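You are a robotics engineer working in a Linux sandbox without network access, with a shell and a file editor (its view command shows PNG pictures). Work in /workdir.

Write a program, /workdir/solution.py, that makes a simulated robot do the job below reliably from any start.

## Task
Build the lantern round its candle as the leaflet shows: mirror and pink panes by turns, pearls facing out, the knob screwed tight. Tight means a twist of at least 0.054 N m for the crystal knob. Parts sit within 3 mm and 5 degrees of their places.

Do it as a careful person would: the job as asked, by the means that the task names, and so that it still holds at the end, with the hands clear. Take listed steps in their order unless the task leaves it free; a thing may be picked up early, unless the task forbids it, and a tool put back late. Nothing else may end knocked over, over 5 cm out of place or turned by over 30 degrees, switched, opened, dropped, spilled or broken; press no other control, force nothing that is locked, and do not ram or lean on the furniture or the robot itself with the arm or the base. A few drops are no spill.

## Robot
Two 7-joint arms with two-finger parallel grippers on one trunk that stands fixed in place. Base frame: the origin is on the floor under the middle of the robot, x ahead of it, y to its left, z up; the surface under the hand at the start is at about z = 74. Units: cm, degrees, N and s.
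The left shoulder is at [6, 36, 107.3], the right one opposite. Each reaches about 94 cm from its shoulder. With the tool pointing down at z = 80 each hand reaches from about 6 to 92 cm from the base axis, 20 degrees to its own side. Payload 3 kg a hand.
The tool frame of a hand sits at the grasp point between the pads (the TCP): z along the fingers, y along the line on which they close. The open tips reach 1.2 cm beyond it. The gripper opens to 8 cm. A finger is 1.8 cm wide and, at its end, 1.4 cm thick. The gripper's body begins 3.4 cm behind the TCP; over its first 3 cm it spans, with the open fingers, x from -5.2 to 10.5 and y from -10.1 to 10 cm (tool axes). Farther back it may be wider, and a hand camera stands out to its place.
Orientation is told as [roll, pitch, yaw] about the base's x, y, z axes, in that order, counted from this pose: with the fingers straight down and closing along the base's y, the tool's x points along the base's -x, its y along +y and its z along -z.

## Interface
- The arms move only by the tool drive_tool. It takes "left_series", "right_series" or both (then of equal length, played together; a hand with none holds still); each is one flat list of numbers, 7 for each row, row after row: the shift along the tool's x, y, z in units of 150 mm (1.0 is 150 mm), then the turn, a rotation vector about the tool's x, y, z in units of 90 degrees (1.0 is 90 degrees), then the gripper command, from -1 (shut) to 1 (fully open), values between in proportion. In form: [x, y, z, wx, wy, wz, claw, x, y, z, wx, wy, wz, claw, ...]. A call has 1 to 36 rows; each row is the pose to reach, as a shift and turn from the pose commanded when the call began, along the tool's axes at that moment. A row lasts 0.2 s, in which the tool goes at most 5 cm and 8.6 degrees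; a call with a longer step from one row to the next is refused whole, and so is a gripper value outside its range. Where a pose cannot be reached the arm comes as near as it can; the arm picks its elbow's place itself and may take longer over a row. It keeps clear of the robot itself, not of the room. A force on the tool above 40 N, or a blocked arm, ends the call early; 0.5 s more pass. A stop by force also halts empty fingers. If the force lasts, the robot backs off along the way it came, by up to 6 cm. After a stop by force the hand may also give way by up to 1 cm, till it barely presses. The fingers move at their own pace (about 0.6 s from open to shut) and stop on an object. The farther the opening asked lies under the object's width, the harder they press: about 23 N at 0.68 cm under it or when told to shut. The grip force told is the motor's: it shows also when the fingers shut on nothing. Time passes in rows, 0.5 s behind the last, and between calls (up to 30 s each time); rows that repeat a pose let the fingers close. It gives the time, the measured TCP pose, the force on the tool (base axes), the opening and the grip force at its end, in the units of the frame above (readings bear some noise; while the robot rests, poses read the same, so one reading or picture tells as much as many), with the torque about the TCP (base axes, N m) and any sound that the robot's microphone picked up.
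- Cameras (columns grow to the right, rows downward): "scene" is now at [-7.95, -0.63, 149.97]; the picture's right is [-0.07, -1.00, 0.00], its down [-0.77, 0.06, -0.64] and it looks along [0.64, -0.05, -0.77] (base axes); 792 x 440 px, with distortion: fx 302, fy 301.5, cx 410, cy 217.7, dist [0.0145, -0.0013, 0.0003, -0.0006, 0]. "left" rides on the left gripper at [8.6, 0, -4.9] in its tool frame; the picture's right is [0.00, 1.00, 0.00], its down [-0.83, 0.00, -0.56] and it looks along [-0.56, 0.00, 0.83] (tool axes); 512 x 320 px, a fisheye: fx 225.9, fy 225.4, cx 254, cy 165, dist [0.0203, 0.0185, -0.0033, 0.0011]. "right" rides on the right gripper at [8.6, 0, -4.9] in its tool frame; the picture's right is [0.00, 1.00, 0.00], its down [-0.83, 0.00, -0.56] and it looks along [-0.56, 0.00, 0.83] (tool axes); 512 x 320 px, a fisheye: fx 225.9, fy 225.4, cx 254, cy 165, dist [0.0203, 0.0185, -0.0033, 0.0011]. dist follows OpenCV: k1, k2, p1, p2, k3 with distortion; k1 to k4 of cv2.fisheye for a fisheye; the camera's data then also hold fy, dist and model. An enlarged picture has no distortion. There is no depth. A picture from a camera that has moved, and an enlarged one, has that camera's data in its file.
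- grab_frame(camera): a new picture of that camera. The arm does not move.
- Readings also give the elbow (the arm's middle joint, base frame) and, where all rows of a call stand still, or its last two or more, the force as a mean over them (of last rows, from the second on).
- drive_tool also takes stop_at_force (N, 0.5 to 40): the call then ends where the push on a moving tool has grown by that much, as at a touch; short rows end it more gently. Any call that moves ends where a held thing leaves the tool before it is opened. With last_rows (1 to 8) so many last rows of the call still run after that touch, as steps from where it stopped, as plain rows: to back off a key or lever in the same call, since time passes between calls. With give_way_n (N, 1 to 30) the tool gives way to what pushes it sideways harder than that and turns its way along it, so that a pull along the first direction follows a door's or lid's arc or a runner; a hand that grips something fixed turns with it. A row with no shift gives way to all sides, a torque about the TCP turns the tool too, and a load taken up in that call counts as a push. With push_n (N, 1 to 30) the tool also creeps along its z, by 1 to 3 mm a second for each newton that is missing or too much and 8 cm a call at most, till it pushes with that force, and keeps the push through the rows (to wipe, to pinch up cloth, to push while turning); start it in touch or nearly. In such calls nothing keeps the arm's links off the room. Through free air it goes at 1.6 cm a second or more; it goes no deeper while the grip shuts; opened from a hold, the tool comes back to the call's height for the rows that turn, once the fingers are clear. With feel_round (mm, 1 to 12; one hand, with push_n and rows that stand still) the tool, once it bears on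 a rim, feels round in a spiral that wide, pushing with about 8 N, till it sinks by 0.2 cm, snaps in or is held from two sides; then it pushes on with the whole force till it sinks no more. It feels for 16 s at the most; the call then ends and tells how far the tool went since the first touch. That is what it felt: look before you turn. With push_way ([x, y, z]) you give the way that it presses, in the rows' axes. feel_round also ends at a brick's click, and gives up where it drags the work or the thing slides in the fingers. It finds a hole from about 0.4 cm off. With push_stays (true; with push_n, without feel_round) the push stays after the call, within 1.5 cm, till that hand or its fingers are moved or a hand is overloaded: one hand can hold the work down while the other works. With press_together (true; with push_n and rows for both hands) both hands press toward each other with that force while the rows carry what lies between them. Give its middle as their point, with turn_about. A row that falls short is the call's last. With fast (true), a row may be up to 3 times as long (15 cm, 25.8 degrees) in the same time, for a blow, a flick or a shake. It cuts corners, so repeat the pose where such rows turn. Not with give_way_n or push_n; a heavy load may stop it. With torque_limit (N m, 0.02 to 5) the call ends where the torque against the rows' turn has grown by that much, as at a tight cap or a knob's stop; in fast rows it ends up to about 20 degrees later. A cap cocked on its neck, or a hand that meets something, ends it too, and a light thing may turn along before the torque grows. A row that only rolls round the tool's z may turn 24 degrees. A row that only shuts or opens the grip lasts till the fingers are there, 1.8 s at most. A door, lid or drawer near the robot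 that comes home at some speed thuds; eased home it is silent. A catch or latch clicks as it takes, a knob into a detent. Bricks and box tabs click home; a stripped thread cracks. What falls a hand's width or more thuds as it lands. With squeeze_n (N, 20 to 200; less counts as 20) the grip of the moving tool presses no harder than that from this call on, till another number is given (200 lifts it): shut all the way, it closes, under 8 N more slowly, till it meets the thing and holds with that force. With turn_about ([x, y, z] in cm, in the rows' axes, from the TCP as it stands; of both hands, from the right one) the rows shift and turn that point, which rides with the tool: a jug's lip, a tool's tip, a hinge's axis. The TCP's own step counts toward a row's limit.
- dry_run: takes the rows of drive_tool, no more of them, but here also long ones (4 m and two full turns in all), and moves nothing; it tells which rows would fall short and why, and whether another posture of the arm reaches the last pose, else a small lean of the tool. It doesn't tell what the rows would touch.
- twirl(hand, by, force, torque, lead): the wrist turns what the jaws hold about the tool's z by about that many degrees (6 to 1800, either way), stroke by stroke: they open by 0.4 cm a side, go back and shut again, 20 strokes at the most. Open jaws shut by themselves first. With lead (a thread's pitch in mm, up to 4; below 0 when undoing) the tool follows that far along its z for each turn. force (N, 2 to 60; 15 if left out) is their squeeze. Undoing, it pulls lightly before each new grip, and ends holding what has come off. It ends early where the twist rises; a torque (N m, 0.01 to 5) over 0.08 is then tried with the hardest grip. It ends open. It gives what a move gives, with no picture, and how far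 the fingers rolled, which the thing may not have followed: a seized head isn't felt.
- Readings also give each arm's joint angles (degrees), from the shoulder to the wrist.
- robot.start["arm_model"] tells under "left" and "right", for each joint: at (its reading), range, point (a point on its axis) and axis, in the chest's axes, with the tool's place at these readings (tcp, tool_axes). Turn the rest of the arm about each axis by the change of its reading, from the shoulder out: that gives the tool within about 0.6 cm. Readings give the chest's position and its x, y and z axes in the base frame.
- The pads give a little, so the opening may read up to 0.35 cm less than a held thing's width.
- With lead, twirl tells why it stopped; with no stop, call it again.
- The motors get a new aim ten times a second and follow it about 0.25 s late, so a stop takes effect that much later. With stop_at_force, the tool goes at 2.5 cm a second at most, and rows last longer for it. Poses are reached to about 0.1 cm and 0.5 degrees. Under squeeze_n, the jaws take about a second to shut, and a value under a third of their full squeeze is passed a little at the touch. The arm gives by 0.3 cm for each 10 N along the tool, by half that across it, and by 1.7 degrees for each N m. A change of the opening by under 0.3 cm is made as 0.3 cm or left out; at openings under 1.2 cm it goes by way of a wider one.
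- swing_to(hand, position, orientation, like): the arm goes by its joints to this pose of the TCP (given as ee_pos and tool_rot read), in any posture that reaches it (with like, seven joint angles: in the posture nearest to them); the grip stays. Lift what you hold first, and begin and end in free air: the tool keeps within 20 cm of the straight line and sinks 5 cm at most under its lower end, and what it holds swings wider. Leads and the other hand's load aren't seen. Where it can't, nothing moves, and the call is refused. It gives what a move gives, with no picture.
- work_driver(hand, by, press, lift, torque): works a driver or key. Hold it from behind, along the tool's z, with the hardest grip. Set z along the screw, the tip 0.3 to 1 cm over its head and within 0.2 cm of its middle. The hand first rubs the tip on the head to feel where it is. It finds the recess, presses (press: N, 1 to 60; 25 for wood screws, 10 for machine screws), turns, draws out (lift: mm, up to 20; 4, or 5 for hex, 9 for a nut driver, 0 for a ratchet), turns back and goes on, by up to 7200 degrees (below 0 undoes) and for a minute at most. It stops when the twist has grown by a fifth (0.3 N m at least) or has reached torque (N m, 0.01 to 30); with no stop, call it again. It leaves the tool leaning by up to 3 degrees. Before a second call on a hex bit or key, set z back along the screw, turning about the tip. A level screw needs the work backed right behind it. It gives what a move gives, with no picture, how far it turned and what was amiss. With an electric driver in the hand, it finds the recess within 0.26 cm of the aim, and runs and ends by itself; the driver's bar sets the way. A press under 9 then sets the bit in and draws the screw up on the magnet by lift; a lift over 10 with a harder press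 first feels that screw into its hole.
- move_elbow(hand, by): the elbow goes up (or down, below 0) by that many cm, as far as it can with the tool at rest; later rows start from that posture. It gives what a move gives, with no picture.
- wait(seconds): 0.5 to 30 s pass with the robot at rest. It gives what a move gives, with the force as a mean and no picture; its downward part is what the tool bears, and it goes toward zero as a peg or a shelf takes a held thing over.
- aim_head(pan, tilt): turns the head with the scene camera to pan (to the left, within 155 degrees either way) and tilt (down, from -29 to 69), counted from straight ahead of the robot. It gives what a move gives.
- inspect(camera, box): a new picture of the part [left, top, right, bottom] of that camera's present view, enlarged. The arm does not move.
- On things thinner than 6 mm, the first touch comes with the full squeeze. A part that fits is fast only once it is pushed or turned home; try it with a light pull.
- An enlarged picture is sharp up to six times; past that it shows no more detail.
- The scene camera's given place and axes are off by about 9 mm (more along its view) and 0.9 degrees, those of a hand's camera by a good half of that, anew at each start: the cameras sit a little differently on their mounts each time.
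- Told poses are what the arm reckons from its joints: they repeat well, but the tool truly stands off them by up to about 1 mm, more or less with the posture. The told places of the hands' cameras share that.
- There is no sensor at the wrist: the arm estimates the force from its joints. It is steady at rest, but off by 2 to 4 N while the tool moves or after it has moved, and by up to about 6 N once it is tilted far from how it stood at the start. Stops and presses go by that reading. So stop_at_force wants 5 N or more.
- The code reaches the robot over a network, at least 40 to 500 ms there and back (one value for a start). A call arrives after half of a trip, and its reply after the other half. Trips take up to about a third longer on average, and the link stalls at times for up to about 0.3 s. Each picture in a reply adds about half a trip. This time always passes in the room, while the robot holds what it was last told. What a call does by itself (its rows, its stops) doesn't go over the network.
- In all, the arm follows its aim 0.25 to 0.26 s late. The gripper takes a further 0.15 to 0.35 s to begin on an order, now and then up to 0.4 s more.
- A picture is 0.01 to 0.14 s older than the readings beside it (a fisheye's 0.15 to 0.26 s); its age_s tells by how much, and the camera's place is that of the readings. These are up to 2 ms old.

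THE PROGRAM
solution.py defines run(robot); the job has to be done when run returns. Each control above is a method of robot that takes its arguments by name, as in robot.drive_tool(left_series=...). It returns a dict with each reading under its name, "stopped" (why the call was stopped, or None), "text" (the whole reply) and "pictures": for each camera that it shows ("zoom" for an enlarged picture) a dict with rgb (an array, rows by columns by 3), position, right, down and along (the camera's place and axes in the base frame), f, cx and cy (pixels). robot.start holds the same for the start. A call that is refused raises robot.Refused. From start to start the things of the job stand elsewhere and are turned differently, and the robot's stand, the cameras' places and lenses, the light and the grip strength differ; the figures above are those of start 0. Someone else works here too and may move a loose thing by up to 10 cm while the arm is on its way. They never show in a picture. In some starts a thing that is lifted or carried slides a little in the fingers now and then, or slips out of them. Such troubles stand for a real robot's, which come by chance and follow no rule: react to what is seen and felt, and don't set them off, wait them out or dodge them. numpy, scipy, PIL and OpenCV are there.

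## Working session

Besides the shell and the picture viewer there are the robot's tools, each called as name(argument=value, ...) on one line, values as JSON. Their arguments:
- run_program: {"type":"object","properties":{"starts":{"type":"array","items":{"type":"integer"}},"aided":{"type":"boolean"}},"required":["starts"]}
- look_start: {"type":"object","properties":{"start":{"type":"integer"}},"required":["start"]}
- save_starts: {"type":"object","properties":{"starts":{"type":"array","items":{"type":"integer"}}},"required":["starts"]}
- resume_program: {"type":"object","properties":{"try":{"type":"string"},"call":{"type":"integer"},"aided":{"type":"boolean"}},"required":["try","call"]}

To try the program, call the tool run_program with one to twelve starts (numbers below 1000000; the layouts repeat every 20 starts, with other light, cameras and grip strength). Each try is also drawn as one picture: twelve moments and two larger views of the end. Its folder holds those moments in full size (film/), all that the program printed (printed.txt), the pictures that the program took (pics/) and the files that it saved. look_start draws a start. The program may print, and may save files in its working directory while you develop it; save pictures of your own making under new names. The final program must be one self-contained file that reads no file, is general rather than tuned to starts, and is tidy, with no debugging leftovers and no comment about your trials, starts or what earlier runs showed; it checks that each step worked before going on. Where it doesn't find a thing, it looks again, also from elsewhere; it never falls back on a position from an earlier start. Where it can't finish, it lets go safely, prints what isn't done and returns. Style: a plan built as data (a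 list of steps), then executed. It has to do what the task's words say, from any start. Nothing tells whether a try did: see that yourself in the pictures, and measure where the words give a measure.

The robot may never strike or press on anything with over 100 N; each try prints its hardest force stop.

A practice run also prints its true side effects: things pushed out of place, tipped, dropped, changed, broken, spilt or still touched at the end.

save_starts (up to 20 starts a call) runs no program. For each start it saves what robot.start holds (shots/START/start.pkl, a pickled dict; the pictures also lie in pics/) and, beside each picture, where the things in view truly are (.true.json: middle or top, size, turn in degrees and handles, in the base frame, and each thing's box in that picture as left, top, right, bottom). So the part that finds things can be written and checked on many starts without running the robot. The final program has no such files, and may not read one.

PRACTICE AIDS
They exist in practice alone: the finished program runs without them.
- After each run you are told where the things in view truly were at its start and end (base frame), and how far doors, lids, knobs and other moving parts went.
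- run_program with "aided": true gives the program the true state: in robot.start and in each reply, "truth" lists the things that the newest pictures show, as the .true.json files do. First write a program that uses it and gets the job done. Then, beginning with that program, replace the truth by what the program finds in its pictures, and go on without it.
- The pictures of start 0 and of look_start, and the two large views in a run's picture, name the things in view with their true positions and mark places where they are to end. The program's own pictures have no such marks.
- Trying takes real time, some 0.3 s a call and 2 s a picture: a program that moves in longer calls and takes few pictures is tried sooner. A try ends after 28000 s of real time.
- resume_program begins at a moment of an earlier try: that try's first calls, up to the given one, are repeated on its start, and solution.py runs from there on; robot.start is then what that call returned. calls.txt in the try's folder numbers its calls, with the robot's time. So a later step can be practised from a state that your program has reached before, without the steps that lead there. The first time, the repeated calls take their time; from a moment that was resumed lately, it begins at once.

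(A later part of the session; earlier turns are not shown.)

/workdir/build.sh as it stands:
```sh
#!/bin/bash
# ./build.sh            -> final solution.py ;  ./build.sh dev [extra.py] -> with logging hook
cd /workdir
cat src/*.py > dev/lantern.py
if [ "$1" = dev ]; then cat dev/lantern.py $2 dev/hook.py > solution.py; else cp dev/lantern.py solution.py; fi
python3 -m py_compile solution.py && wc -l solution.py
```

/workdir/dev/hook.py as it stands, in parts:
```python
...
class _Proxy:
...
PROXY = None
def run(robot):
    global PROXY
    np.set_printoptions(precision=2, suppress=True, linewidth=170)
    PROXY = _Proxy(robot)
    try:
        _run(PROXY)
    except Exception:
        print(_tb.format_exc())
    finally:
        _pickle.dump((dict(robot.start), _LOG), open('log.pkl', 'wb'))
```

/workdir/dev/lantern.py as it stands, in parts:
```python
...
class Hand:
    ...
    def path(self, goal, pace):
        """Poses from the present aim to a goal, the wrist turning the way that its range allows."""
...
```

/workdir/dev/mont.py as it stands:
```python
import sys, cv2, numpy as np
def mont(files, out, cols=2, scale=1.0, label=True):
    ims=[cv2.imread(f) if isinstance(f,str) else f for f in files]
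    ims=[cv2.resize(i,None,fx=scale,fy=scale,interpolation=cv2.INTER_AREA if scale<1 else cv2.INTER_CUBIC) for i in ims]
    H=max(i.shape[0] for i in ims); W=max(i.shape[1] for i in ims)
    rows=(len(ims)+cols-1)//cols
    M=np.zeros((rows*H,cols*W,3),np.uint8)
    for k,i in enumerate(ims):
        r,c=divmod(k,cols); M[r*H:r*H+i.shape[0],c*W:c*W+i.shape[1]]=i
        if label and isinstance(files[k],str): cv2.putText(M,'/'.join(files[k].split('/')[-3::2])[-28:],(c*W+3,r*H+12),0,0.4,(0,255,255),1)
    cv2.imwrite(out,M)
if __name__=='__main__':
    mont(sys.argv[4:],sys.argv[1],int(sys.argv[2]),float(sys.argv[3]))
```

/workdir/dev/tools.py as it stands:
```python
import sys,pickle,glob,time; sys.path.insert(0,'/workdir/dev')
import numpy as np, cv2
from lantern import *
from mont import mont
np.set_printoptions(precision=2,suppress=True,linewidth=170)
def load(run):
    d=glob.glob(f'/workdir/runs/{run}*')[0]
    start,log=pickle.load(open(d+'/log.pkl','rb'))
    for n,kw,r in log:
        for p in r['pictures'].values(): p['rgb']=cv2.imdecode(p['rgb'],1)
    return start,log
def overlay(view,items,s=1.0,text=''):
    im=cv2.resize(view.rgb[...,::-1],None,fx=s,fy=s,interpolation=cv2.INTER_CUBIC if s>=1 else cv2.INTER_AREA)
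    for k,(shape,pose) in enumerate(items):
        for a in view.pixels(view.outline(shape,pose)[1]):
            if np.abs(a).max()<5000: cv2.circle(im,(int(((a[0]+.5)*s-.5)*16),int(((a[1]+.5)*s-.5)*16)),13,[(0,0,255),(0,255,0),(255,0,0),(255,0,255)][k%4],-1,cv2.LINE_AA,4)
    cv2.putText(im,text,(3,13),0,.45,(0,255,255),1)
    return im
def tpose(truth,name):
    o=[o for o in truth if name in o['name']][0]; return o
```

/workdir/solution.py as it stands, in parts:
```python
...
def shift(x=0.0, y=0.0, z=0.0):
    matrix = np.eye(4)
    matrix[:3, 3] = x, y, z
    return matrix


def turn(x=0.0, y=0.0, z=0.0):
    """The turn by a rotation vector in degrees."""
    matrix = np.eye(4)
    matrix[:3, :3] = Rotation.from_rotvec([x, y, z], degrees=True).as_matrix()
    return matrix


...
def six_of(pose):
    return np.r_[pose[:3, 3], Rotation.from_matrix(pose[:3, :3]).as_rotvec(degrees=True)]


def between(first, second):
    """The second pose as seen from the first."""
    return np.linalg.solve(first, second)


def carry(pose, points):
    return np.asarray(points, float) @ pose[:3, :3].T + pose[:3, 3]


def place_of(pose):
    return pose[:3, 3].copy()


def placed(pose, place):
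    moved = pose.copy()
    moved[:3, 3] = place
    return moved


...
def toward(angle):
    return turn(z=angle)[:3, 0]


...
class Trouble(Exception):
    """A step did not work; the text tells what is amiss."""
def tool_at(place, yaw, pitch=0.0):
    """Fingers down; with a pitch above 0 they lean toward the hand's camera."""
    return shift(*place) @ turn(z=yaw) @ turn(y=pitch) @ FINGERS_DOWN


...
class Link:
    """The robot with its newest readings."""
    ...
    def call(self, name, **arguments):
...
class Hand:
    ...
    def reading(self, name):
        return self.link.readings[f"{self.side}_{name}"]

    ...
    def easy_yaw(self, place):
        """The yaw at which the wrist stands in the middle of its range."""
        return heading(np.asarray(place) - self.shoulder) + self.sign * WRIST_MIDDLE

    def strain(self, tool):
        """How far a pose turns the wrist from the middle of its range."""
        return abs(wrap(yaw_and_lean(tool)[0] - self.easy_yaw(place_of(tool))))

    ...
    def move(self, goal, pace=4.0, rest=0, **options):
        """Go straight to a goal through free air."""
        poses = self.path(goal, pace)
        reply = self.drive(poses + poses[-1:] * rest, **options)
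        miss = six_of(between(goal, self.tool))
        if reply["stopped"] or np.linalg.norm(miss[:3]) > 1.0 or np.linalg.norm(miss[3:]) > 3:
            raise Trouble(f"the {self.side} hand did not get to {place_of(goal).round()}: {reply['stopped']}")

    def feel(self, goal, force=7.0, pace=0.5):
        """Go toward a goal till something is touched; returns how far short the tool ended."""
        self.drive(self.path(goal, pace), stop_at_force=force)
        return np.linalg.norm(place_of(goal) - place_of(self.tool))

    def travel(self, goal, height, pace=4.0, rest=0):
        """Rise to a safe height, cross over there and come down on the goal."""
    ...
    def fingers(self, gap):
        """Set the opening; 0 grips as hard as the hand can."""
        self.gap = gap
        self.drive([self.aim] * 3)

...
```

View /workdir/m.png

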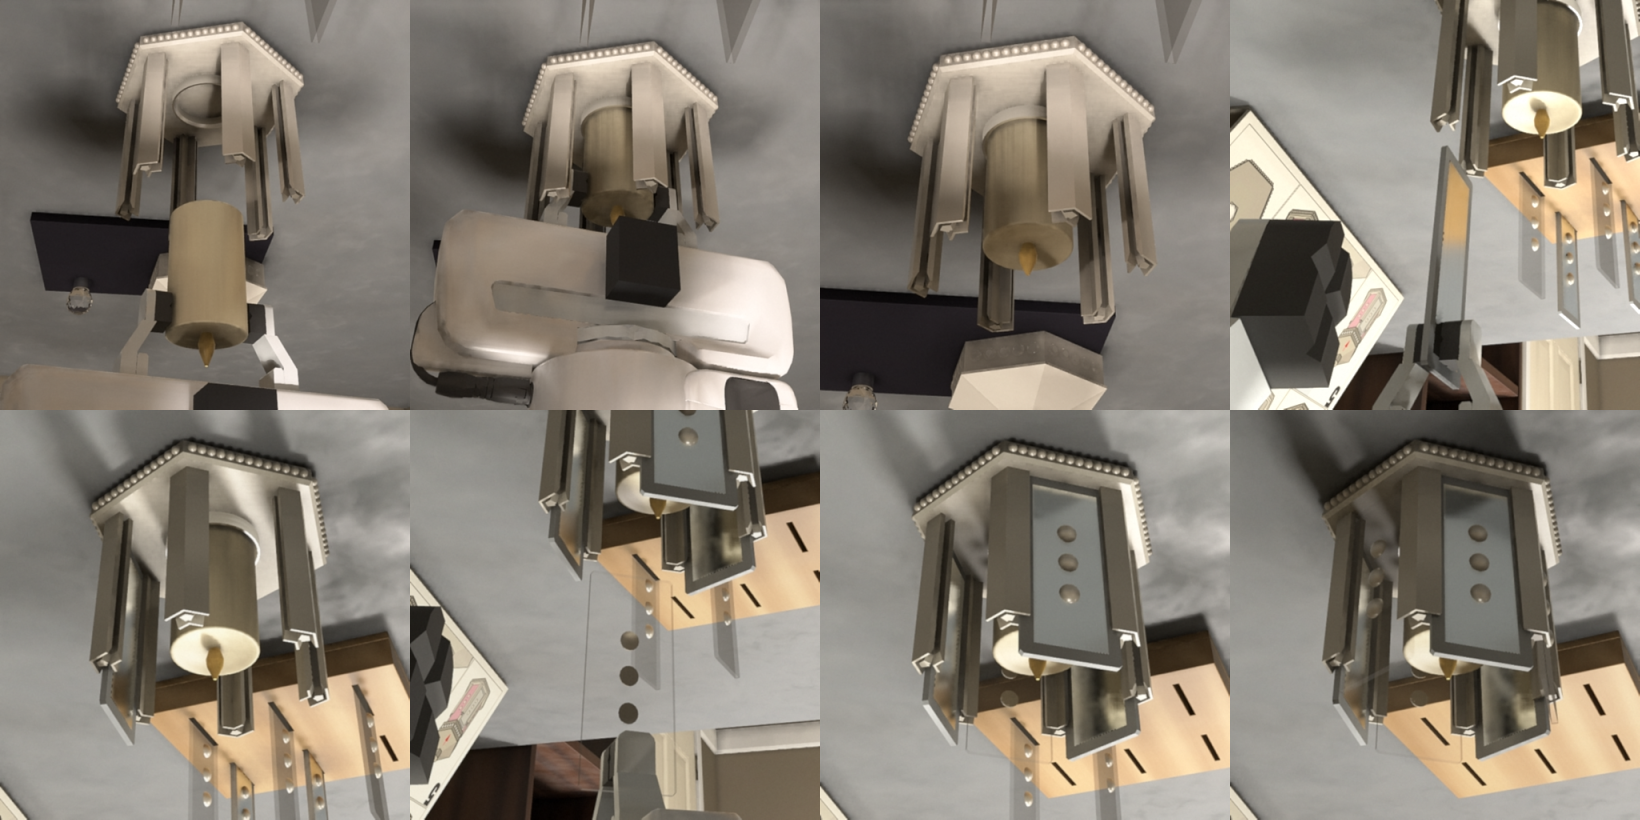

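View /workdir/m2.png

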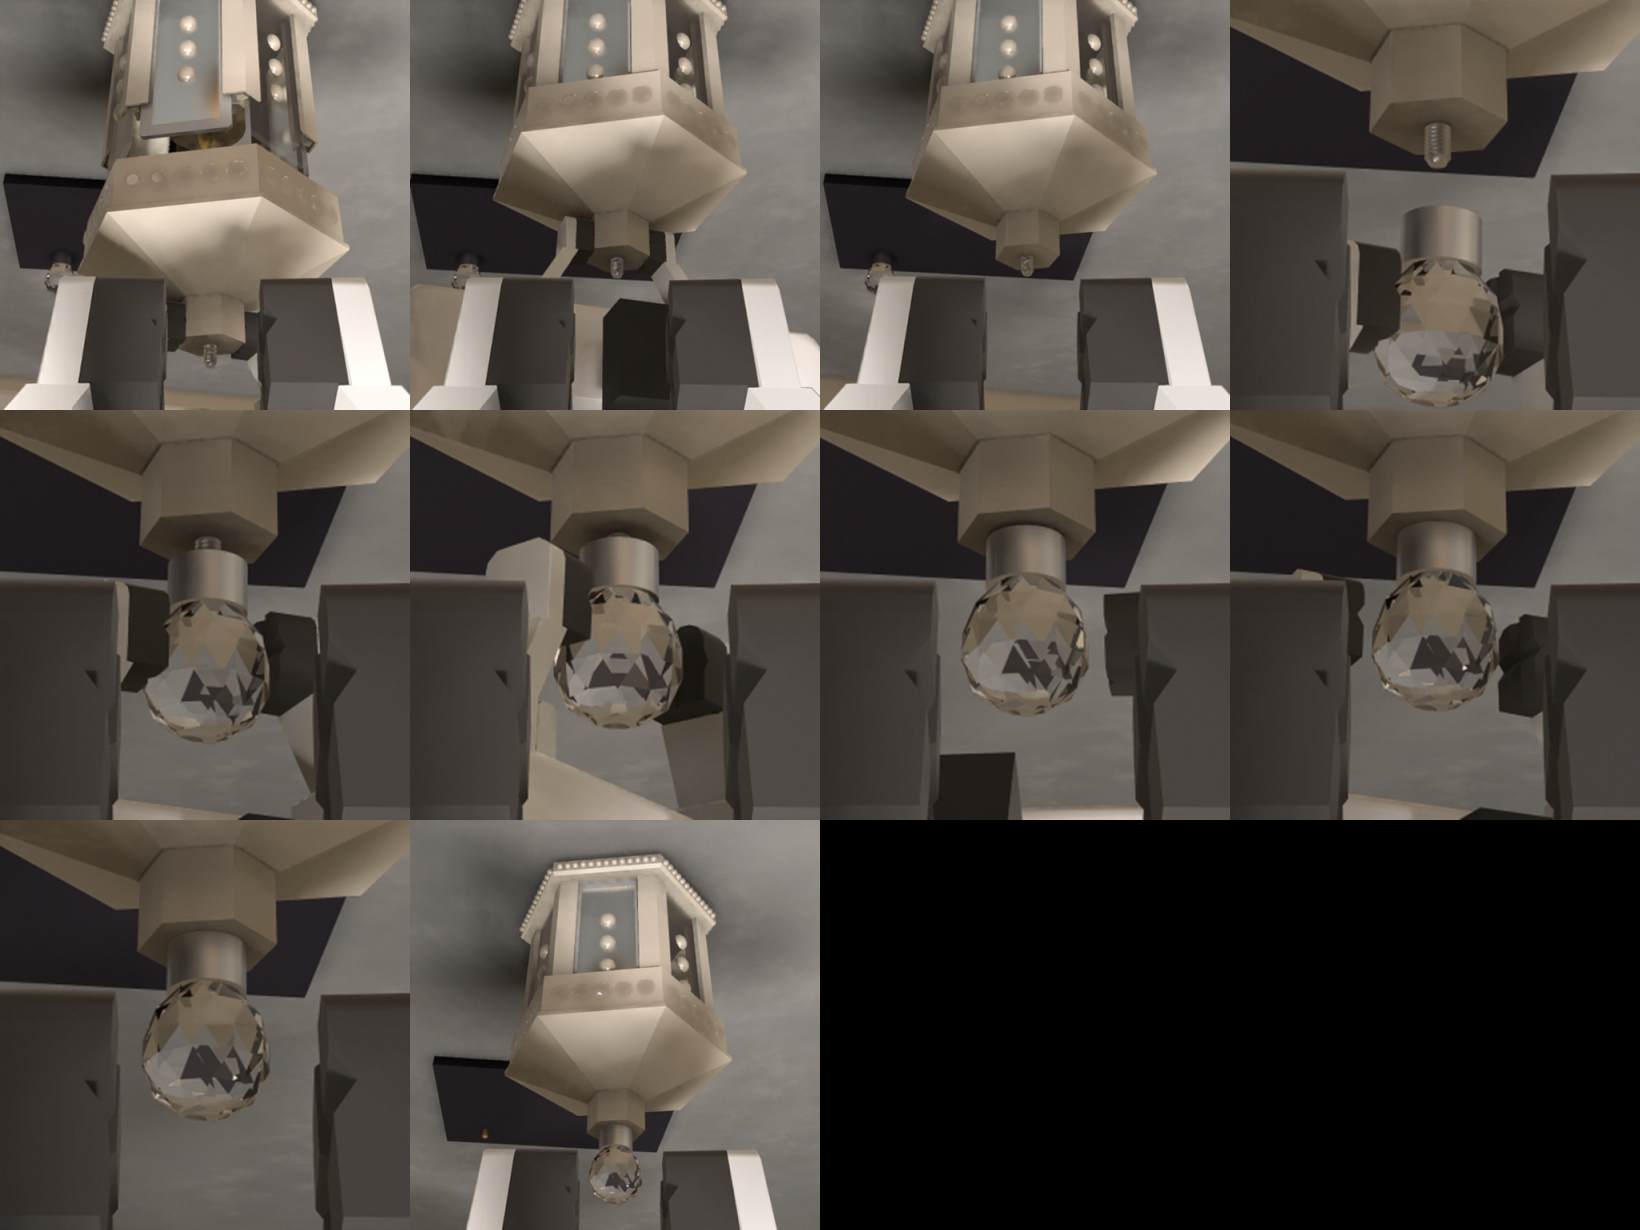

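```bash
cd /workdir && sed -n 130,145p runs/009_start9/calls.txt; cat > dev/e7.py <<'E'


def run(robot):
    def yaws():
        r = robot.inspect(camera='left', box=[150, 60, 350, 260])
        return [(o['name'], o['yaw'], o['centre']) for o in r['truth'] if o['name'] in ('lantern frame', 'lantern roof', 'crystal knob')]
    print(yaws())
    for tq in (0.03, 0.05, 0.07, 0.08, 0.1, 0.13):
        r = robot.twirl(hand='right', by=90, force=15, torque=tq, lead=1.0)
        print(tq, r['time_s'], r['right_ee_pos'], r['right_tool_rot'], r['right_moment'], yaws())
E
./build.sh dev dev/e7.py
```

```text
130 237.3 s drive_tool
131 239.5 s drive_tool
132 239.7 s inspect
133 242.2 s drive_tool
134 242.4 s inspect
135 312.6 s twirl
136 312.8 s inspect
137 378.1 s twirl
138 378.3 s inspect
139 424.6 s twirl
140 424.7 s inspect
141 426.1 s drive_tool
142 426.2 s inspect
143 426.5 s inspect
646 solution.py
```

resume_program(try="009_start9", call=139, aided=true)

```text
start 9: the program ran to its end; ended at 503 s after 13 calls; force stops 0; side effects: none; picture: runs/010_start9/film.png
truly, at the start (base frame, cm): lantern frame middle [58.0, 1.8, 79.0], turned -33.0 degrees; pillar candle middle [51.4, -26.8, 79.3], turned 152.0 degrees; mirror pane middle [62.9, 28.7, 79.9], turned -83.0 degrees; pink pane middle [63.8, 20.8, 79.9], turned -83.0 degrees; mirror pane middle [56.9, 28.0, 79.9], turned -83.0 degrees; pink pane middle [57.9, 20.1, 79.9], turned -83.0 degrees; mirror pane middle [51.0, 27.3, 79.9], turned -83.0 degrees; pink pane middle [51.9, 19.4, 79.9], turned -83.0 degrees; lantern roof middle [65.8, -27.4, 78.8], turned -27.0 degrees; crystal knob middle [52.9, -33.4, 76.8], turned -81.0 degrees; pane stand middle [57.6, 24.1, 75.3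], turned -83.0 degrees; roof stand middle [59.5, -27.3, 74.9], turned -81.0 degrees
truly, at the end (base frame, cm): lantern frame middle [58.1, 1.8, 79.0], turned -74.0 degrees; pillar candle middle [58.0, 1.9, 79.5], turned 116.0 degrees; mirror pane middle [53.3, 0.4, 80.5], turned -74.0 degrees; pink pane middle [56.9, -3.1, 80.5], turned -14.0 degrees; mirror pane middle [59.3, 6.7, 80.5], turned 166.0 degrees; pink pane middle [54.4, 5.3, 80.5], turned -134.0 degrees; mirror pane middle [61.8, -1.6, 80.5], turned 46.0 degrees; pink pane middle [62.9, 3.3, 80.5], turned 106.0 degrees; lantern roof middle [58.1, 1.8, 87.0], turned -14.0 degrees; crystal knob middle [58.1, 1.8, 91.9], turned -87.0 degrees; pane stand middle [57.5, 24.1, 75.3], turned -83.0 degrees; roof stand middle [59.5, -27.3, 74.9], turned -81.0 degrees
[('lantern frame', -38.0, [57.9, 1.8, 79.0]), ('lantern roof', 23.0, [57.9, 1.8, 87.0]), ('crystal knob', -45.0, [57.9, 1.8, 91.9])]
   [2] stopped: the twist at the wrist rose to the torque asked for
   [2] twirl: fingers rolled: 3.0 | strokes: 2 | stopped: the twist at the wrist rose to the torque asked for
0.03 437.7 [57.87, 1.72, 92.76] [0.6, -0.3, 73.8] [-0.06, 0.01, 0.18] [('lantern frame', -39.0, [57.9, 1.8, 79.0]), ('lantern roof', 22.0, [57.9, 1.8, 87.0]), ('crystal knob', -51.0, [57.9, 1.8, 91.9])]
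   [4] stopped: the twist at the wrist rose to the torque asked for
   [4] twirl: fingers rolled: 2.0 | strokes: 2 | stopped: the twist at the wrist rose to the torque asked for
0.05 450.6 [57.89, 1.69, 92.78] [0.5, -0.3, 66.3] [0.05, 0.02, 0.03] [('lantern frame', -46.0, [58.0, 1.8, 79.0]), ('lantern roof', 15.0, [58.0, 1.8, 87.0]), ('crystal knob', -58.0, [58.0, 1.8, 91.9])]
   [6] stopped: the twist at the wrist rose to the torque asked for
   [6] twirl: fingers rolled: 2.0 | strokes: 2 | stopped: the twist at the wrist rose to the torque asked for
0.07 463.9 [57.85, 1.76, 92.76] [0.6, -0.3, 58.2] [0.13, 0.05, 0.03] [('lantern frame', -53.0, [58.0, 1.9, 79.0]), ('lantern roof', 8.0, [58.0, 1.9, 87.0]), ('crystal knob', -65.0, [58.0, 1.9, 91.9])]
   [8] stopped: the twist at the wrist rose to the torque asked for
   [8] twirl: fingers rolled: 2.0 | strokes: 2 | stopped: the twist at the wrist rose to the torque asked for
0.08 476.9 [57.88, 1.72, 92.77] [0.6, -0.3, 50.7] [0.1, -0.03, 0.09] [('lantern frame', -60.0, [58.0, 1.9, 79.0]), ('lantern roof', 1.0, [58.0, 1.9, 87.0]), ('crystal knob', -72.0, [58.0, 1.9, 91.9])]
   [10] stopped: the twist at the wrist rose to the torque asked for
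   [10] twirl: fingers rolled: 2.0 | strokes: 2 | stopped: the twist at the wrist rose to the torque asked for
0.1 489.8 [57.88, 1.7, 92.75] [0.4, -0.3, 44.2] [0.11, 0.09, 0.1] [('lantern frame', -68.0, [58.1, 1.9, 79.0]), ('lantern roof', -6.0, [58.1, 1.8, 87.0]), ('crystal knob', -79.0, [58.1, 1.8, 91.9])]
   [12] stopped: the twist at the wrist rose to the torque asked for
   [12] twirl: fingers rolled: 1.0 | strokes: 2 | stopped: the twist at the wrist rose to the torque asked for
0.13 503.0 [57.89, 1.71, 92.75] [0.4, -0.3, 35.6] [0.2, -0.13, 0.14] [('lantern frame', -74.0, [58.1, 1.8, 79.0]), ('lantern roof', -14.0, [58.1, 1.8, 87.0]), ('crystal knob', -87.0, [58.1, 1.8, 91.9])]
```

```bash
cd /workdir && cat > /tmp/v.py <<'E'
import sys; sys.path.insert(0,'/workdir/dev')
from tools import *
st,log=load('009_start9')
for i,(n,kw,r) in enumerate(log):
    if n=='inspect' and i>115: print(i+1,[(o['name'][-5:], o['yaw'],o['tilt'], o['centre']) for o in r['truth'] if o['name'] in ('lantern frame', 'lantern roof', 'crystal knob')])
E
python3 /tmp/v.py; ls -la --time-style=full-iso runs/009_start9/pics | awk '{print $7,$9}' | grep png | cut -c1-8,19- | tr '\n' ' '
cat > dev/e7.py <<'E'


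def run(robot):
    import time
    def yaws():
        r = robot.inspect(camera='left', box=[150, 60, 350, 260])
        return [(o['name'][-5:], o['yaw']) for o in r['truth'] if o['name'] in ('lantern frame', 'lantern roof', 'crystal knob')]
    print(yaws())
    robot.drive_tool(right_series=[0, 0, 0, 0, 0, 0, -1] * 4)
    for tq in (0.04, 0.06, 0.09, 0.12, 0.16, 0.2, 0.26, 0.35):
        t0 = time.time()
        rows = [x for k in range(1, 17) for x in (0, 0, 0, 0, 0, 0.5 * k / 90, -1)]
        r = robot.drive_tool(right_series=rows, torque_limit=tq)
        print(tq, r['time_s'], r['right_ee_pos'], r['right_tool_rot'], r['right_moment'], round(time.time() - t0, 1), yaws())
        rows = [x for k in range(1, 3) for x in (0, 0, 0, 0, 0, -0.5 * k / 90, -1)]
        r = robot.drive_tool(right_series=rows)
        print('   back', r['right_tool_rot'], r['right_moment'])
E
./build.sh dev dev/e7.py
```

```text
119 [('frame', -33.0, 0, [57.9, 1.8, 79.0]), (' roof', 27.0, 1, [58.0, 2.0, 91.3]), (' knob', -81.0, 0, [52.9, -33.4, 76.8])]
121 [('frame', -33.0, 0, [57.9, 1.8, 79.0]), (' roof', 27.0, 1, [58.0, 1.9, 87.1]), (' knob', -81.0, 0, [52.9, -33.4, 76.8])]
124 [('frame', -33.0, 0, [57.9, 1.8, 79.0]), (' roof', 27.0, 0, [57.9, 1.9, 87.0]), (' knob', -81.0, 0, [52.9, -33.4, 76.8])]
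132 [('frame', -33.0, 0, [57.9, 1.8, 79.0]), (' roof', 27.0, 0, [57.9, 1.9, 87.0]), (' knob', -47.0, 2, [58.0, 1.7, 94.0])]
134 [('frame', -33.0, 0, [57.9, 1.9, 79.0]), (' roof', 27.0, 1, [58.0, 1.8, 87.1]), (' knob', -47.0, 1, [58.0, 1.8, 92.5])]
136 [('frame', -33.0, 0, [57.9, 1.9, 79.0]), (' roof', 26.0, 0, [58.0, 1.9, 87.0]), (' knob', -76.0, 0, [58.0, 1.9, 92.2])]
138 [('frame', -33.0, 0, [57.9, 1.9, 79.0]), (' roof', 27.0, 0, [57.9, 1.9, 87.0]), (' knob', -12.0, 0, [57.9, 1.9, 92.0])]
140 [('frame', -38.0, 0, [57.9, 1.8, 79.0]), (' roof', 23.0, 0, [57.9, 1.8, 87.0]), (' knob', -45.0, 0, [57.9, 1.8, 91.9])]
142 [('frame', -38.0, 0, [57.9, 1.8, 79.0]), (' roof', 23.0, 0, [57.9, 1.8, 87.0]), (' knob', -45.0, 0, [57.9, 1.8, 91.9])]
143 [('frame', -38.0, 0, [57.9, 1.8, 79.0]), (' roof', 23.0, 0, [57.9, 1.8, 87.0]), (' knob', -45.0, 0, [57.9, 1.8, 91.9])]
00:00:00 000_left.png 00:00:00 000_right.png 00:00:00 000_scene.png 00:00:00 014_zoom.png 00:00:00 017_zoom.png 00:00:00 020_zoom.png 00:00:00 041_zoom.png 00:00:00 046_zoom.png 00:00:00 059_zoom.png 00:00:00 064_zoom.png 00:00:00 076_zoom.png 00:00:00 081_zoom.png 00:00:00 093_zoom.png 00:00:00 099_zoom.png 00:00:00 110_zoom.png 00:00:00 115_zoom.png 00:00:00 126_zoom.png 00:00:00 131_zoom.png 00:00:00 146_zoom.png 00:00:00 148_zoom.png 00:00:00 152_zoom.png 00:00:00 161_zoom.png 00:00:00 163_zoom.png 00:00:00 166_zoom.png 00:00:00 169_zoom.png 00:00:00 172_zoom.png 00:00:00 174_zoom.png 00:00:00 175_zoom.png 653 solution.py
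```

resume_program(try="009_start9", call=139, aided=true)

```text
start 9: the program ran to its end; ended at 453 s after 26 calls; force stops 0; side effects: ml knob is still touched; picture: runs/011_start9/film.png
truly, at the start (base frame, cm): lantern frame middle [58.0, 1.8, 79.0], turned -33.0 degrees; pillar candle middle [51.4, -26.8, 79.3], turned 152.0 degrees; mirror pane middle [62.9, 28.7, 79.9], turned -83.0 degrees; pink pane middle [63.8, 20.8, 79.9], turned -83.0 degrees; mirror pane middle [56.9, 28.0, 79.9], turned -83.0 degrees; pink pane middle [57.9, 20.1, 79.9], turned -83.0 degrees; mirror pane middle [51.0, 27.3, 79.9], turned -83.0 degrees; pink pane middle [51.9, 19.4, 79.9], turned -83.0 degrees; lantern roof middle [65.8, -27.4, 78.8], turned -27.0 degrees; crystal knob middle [52.9, -33.4, 76.8], turned -81.0 degrees; pane stand middle [57.6, 24.1, 75.3], turned -83.0 degrees; roof stand middle [59.5, -27.3, 74.9], turned -81.0 degrees
truly, at the end (base frame, cm): lantern frame middle [57.9, 1.9, 79.0], turned -40.0 degrees; mirror pane middle [54.6, -2.0, 80.5], turned -40.0 degrees; mirror pane middle [56.2, 6.6, 80.5], turned -160.0 degrees; pink pane middle [52.9, 2.7, 80.5], turned -100.0 degrees; pink pane middle [61.1, 5.7, 80.5], turned 140.0 degrees; lantern roof middle [57.9, 1.9, 87.0], turned 19.0 degrees; crystal knob middle [57.9, 1.9, 91.9], turned -54.0 degrees; pane stand middle [57.5, 24.1, 75.3], turned -83.0 degrees; roof stand middle [59.5, -27.3, 74.9], turned -81.0 degrees
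[('frame', -38.0), (' roof', 23.0), (' knob', -45.0)]
   [3] stopped: stopped in row 7 (right hand): the torque grew by the amount asked; the commanded pose is now the measured one
0.04 428.8 [57.9, 1.71, 92.77] [0.5, -0.2, 76.8] [0.12, 0.04, 0.01] 4.5 [('frame', -38.0), (' roof', 21.0), (' knob', -48.0)]
   back [0.5, -0.2, 77.7] [0.09, 0.13, 0.03]
   [6] stopped: stopped in row 5 (right hand): the torque grew by the amount asked; the commanded pose is now the measured one
0.06 431.6 [57.89, 1.72, 92.77] [0.5, -0.2, 76.3] [-0.07, 0.03, 0.01] 3.3 [('frame', -38.0), (' roof', 20.0), (' knob', -49.0)]
   back [0.5, -0.2, 77.1] [-0.05, 0.11, 0.01]
   [9] stopped: stopped in row 4 (right hand): the torque grew by the amount asked; the commanded pose is now the measured one
0.09 434.5 [57.88, 1.72, 92.77] [0.5, -0.2, 76.1] [-0.09, 0.09, 0.06] 3.5 [('frame', -38.0), (' roof', 20.0), (' knob', -49.0)]
   back [0.5, -0.2, 76.9] [-0.14, 0.06, 0.02]
   [12] stopped: stopped in row 13 (right hand): the torque grew by the amount asked; the commanded pose is now the measured one
0.12 439.4 [57.86, 1.74, 92.77] [0.5, -0.2, 71.6] [0.01, -0.02, -0.01] 8.9 [('frame', -39.0), (' roof', 20.0), (' knob', -53.0)]
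   back [0.5, -0.2, 72.5] [0.02, -0.05, -0.05]
   [15] stopped: stopped in row 6 (right hand): the torque grew by the amount asked; the commanded pose is now the measured one
0.16 442.4 [57.85, 1.74, 92.77] [0.5, -0.2, 71.1] [0.22, -0.03, 0.0] 3.9 [('frame', -39.0), (' roof', 19.0), (' knob', -54.0)]
   back [0.5, -0.2, 72.1] [0.2, 0.02, -0.01]
   [18] stopped: stopped in row 5 (right hand): the torque grew by the amount asked; the commanded pose is now the measured one
0.2 445.4 [57.84, 1.74, 92.77] [0.5, -0.2, 70.9] [0.22, 0.1, 0.06] 4.0 [('frame', -39.0), (' roof', 19.0), (' knob', -54.0)]
   back [0.5, -0.2, 71.7] [0.19, 0.13, 0.01]
   [21] stopped: stopped in row 6 (right hand): the torque grew by the amount asked; the commanded pose is now the measured one
0.26 448.5 [57.83, 1.75, 92.75] [0.5, -0.2, 70.4] [0.18, 0.1, -0.02] 4.0 [('frame', -40.0), (' roof', 19.0), (' knob', -55.0)]
   back [0.5, -0.2, 71.2] [0.19, 0.11, -0.01]
   [24] stopped: stopped in row 6 (right hand): the torque grew by the amount asked; the commanded pose is now the measured one
0.35 451.7 [57.82, 1.75, 92.75] [0.5, -0.2, 69.7] [0.22, 0.08, 0.05] 5.2 [('frame', -40.0), (' roof', 18.0), (' knob', -55.0)]
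   back [0.5, -0.2, 70.6] [0.18, 0.07, 0.06]
```

```bash
cd /workdir
cat > /tmp/v.py <<'E'
import sys; sys.path.insert(0,'/workdir/dev')
from tools import *
st,log=load('009_start9')
for i,(n,kw,r) in enumerate(log[:20]):
    print(i+1,n,[(o['name'][-5:], o['yaw'],o['tilt'], o['centre']) for o in r.get('truth',[]) if o['name'] in ('pillar candle',)], len(r.get('truth',[])))
E
python3 /tmp/v.py
```

```text
1 drive_tool [('andle', 152.0, 0, [51.4, -26.8, 79.3])] 12
2 drive_tool [('andle', 152.0, 0, [51.4, -26.8, 79.3])] 12
3 drive_tool [('andle', 152.0, 0, [51.4, -26.8, 79.3])] 12
4 drive_tool [('andle', 152.0, 0, [51.4, -26.8, 79.3])] 12
5 drive_tool [('andle', 152.0, 0, [51.4, -26.8, 79.3])] 12
6 drive_tool [('andle', 152.0, 0, [51.4, -26.8, 79.3])] 12
7 drive_tool [('andle', 152.0, 0, [51.4, -26.8, 79.4])] 12
8 drive_tool [('andle', 152.0, 0, [51.3, -26.8, 93.9])] 12
9 drive_tool [('andle', 152.0, 0, [58.0, 1.8, 93.8])] 12
10 drive_tool [('andle', 152.0, 0, [58.0, 1.8, 89.3])] 13
11 inspect [('andle', 152.0, 0, [58.0, 1.8, 89.3])] 13
12 drive_tool [('andle', 152.0, 0, [58.0, 1.8, 79.6])] 13
13 inspect [('andle', 152.0, 0, [58.0, 1.8, 79.6])] 13
14 drive_tool [('andle', 152.0, 0, [58.0, 1.8, 79.5])] 13
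15 drive_tool [('andle', 152.0, 0, [58.0, 1.8, 79.5])] 12
16 inspect [('andle', 152.0, 0, [58.0, 1.8, 79.5])] 12
17 drive_tool [('andle', 152.0, 0, [58.0, 1.8, 79.5])] 12
18 drive_tool [('andle', 152.0, 0, [58.0, 1.8, 79.5])] 12
19 drive_tool [('andle', 152.0, 0, [58.0, 1.8, 79.5])] 12
20 drive_tool [('andle', 152.0, 0, [58.0, 1.8, 79.5])] 12
```

```bash
cd /workdir && cat > dev/e8.py <<'E'


def run(robot):
    import time
    link = Link(robot); L, R = Hand(link, 'left'), Hand(link, 'right')
    print('wall', time.time())
    def T(name, near=None):
        c = [o for o in PROXY.truth if name in o['name']]
        if not c: raise Trouble('no truth ' + name)
        return c[0] if near is None else min(c, key=lambda o: np.linalg.norm(np.array(o['centre']) - near))
    def state(h, tag):
        print(tag, PROXY.n, 't', link.readings['time_s'], 'pos', place_of(h.tool), 'open', h.opening, 'grip', h.reading('finger_force'))
    def best(h, place, yaws):
        return min(yaws, key=lambda y: h.strain(tool_at(place, y)))
    def park(h): h.travel(tool_at((42, h.sign * 45, 106), 0), 102)
    def pose(name):
        o = T(name); return shift(*o['centre'][:2], 74) @ turn(z=o['yaw']), o['yaw']
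    def approach(h, f, height=98, up=4):
        for k in range(3):
            G = f()
            h.travel(shift(z=up) @ G, height)
            if np.abs(six_of(between(G, f()))).max() < 0.5: break
            print('   moved while on the way', place_of(G), place_of(f()))
        print('short', round(h.feel(G), 2)); h.fingers(0); state(h, 'gripped')
        return G
    def candle():
        F, fy = pose('frame'); yaw = best(R, place_of(F), [fy + 60 * k for k in range(6)])
        R.gap = 6.5
        approach(R, lambda: tool_at([*T('candle')['centre'][:2], 75 + 7.15 - 0.7], yaw), up=5)
        F, fy = pose('frame'); P = np.array([*place_of(F)[:2], 75.2 + 7.15 - 0.7])
        R.travel(tool_at(P + 10 * Z, yaw), 96, rest=2)
        print('short', R.feel(tool_at(P - 0.5 * Z, yaw))); state(R, 'candle down')
        R.fingers(6.0); R.move(tool_at(P + 14 * Z, yaw))
    def pane(slot, k):
        F, fy = pose('frame'); S, sy = pose('pane stand'); phi = fy + 30 + 60 * k
        G = carry(S, (*slot, 11.2 - 1.0)); P = place_of(F) + 4.8 * toward(phi) + (11.8 - 1.0) * Z
        flip = min((0, 180), key=lambda f: max(L.strain(tool_at(G, sy + f)), L.strain(tool_at(P, phi + 90 + f))))
        L.gap = 2.5
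        G = approach(L, lambda: tool_at(carry(pose('pane stand')[0], (*slot, 10.2)), pose('pane stand')[1] + flip), up=3.5)
        L.move(shift(z=3) @ G, 1.5)
        L.travel(tool_at(P + 10 * Z, phi + 90 + flip), 98, rest=2); state(L, 'hover')
        print('short', L.feel(tool_at(P - 0.5 * Z, phi + 90 + flip))); state(L, 'pane down')
        L.fingers(1.4); L.move(tool_at(P + 12 * Z, phi + 90 + flip))
    def roof():
        F, fy = pose('frame'); yaw = best(R, place_of(F), [fy + 60 * k for k in range(6)])
        def f():
            o = T('lantern roof'); G = np.array([*o['centre'][:2], o['centre'][2] + 2.55]); yaws = [o['yaw'] + 60 * k for k in range(6)]
            if o['tilt'] > 3:
                M, my = pose('roof stand'); q = carry(np.linalg.inv(M), G)
                d = M[:3, 0] * np.sign(q[0]) if abs(q[0]) - 8.5 > abs(q[1]) - 12 else M[:3, 1] * np.sign(q[1])
                G = G + 0.35 * d
                yaws = sorted(yaws, key=lambda y: -abs(toward(y + 90) @ d))[:2]
            return tool_at(G, best(R, G, yaws))
        R.gap = 5; approach(R, f)
        P = place_of(pose('frame')[0]) + (9.2 + 6.4) * Z
        R.travel(tool_at(P + 4 * Z, yaw), 98, rest=2); print(T('lantern roof'))
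        print('short', R.feel(tool_at(P - 0.5 * Z, yaw))); state(R, 'roof down')
        R.fingers(5); R.move(tool_at(P + 8 * Z, yaw)); print(T('lantern roof'))
    def knob():
        R.gap = 4.5
        if T('knob')['tilt'] > 30:
            def f():
                o = T('knob'); a = o['yaw'] + 180
                return tool_at(np.array(o['centre']) + 0.49 * toward(a) + 0.35 * Z, a + 180, -22)
            approach(R, f); print(T('knob'))
            R.move(shift(z=10) @ R.aim, 2)
            P = place_of(pose('roof stand')[0]) + (1 + 2.35 + 0.2) * Z + 2 * Y
            put = tool_at(P, 100, 52)
            R.travel(shift(z=2.5) @ put, 90, rest=1); print(T('knob'), R.reading('joint angles'))
            print('short', R.feel(shift(z=-0.4) @ put, 5, 0.2)); state(R, 'knob stood'); print(T('knob'))
            R.fingers(4.5); R.move(R.aim @ shift(z=-5), 2); print(T('knob'))
            R.move(shift(z=8) @ R.aim)
        if T('knob')['tilt'] > 30: return
        approach(R, lambda: tool_at(np.array(T('knob')['centre']) + 0.6 * Z, R.easy_yaw(T('knob')['centre'])))
        P = np.array([*T('lantern roof')['centre'][:2], 93.0]); ky = R.easy_yaw(P)
        R.travel(tool_at(P + 1.5 * Z, ky), 98, rest=2); print(T('knob'))
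        print('short', R.feel(tool_at(P - 0.6 * Z, ky), 5, 0.2)); state(R, 'knob down'); print(T('knob'))
        R.fingers(4.5); R.move(shift(z=6) @ R.aim); print(T('knob'))
    slots = [(x, y) for x in (-4, 4) for y in (-6, 0, 6)]
    steps = [('park', lambda: (park(L), park(R), link.call('grab_frame', camera='scene'))), ('candle', candle), ('park', lambda: park(R))] + [(f'pane {k}', lambda s=s, k=k: pane(s, k)) for s, k in zip(slots, (0, 2, 4, 1, 3, 5))] + [('park', lambda: park(L)), ('roof', roof), ('knob', knob)]
    for name, f in steps:
        print('==', name, PROXY.n)
        try: f()
        except Trouble as t:
            print('TROUBLE', t)
            for h in (L, R):
                try: h.aim = h.tool; h.move(placed(h.aim, [*place_of(h.aim)[:2], max(100, h.aim[2, 3])]))
                except Trouble as t: print('again', t)
    print('wall', time.time())
E
./build.sh dev dev/e8.py; python3 - <<'E'
s=open('/workdir/solution.py').read()
# keep the tool's reply short: printed text goes to a file
s=s.replace("    PROXY = _Proxy(robot)\n","    PROXY = _Proxy(robot)\n    import sys; _out = sys.stdout; sys.stdout = open('out.txt', 'w', buffering=1)\n")
open('/workdir/solution.py','w').write(s)
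h=open('/workdir/dev/hook.py').read()
h=h.replace("    PROXY = _Proxy(robot)\n","    PROXY = _Proxy(robot)\n    import sys; _out = sys.stdout; sys.stdout = open('out.txt', 'w', buffering=1)\n")
open('/workdir/dev/hook.py','w').write(h)
E
```

```text
725 solution.py
```

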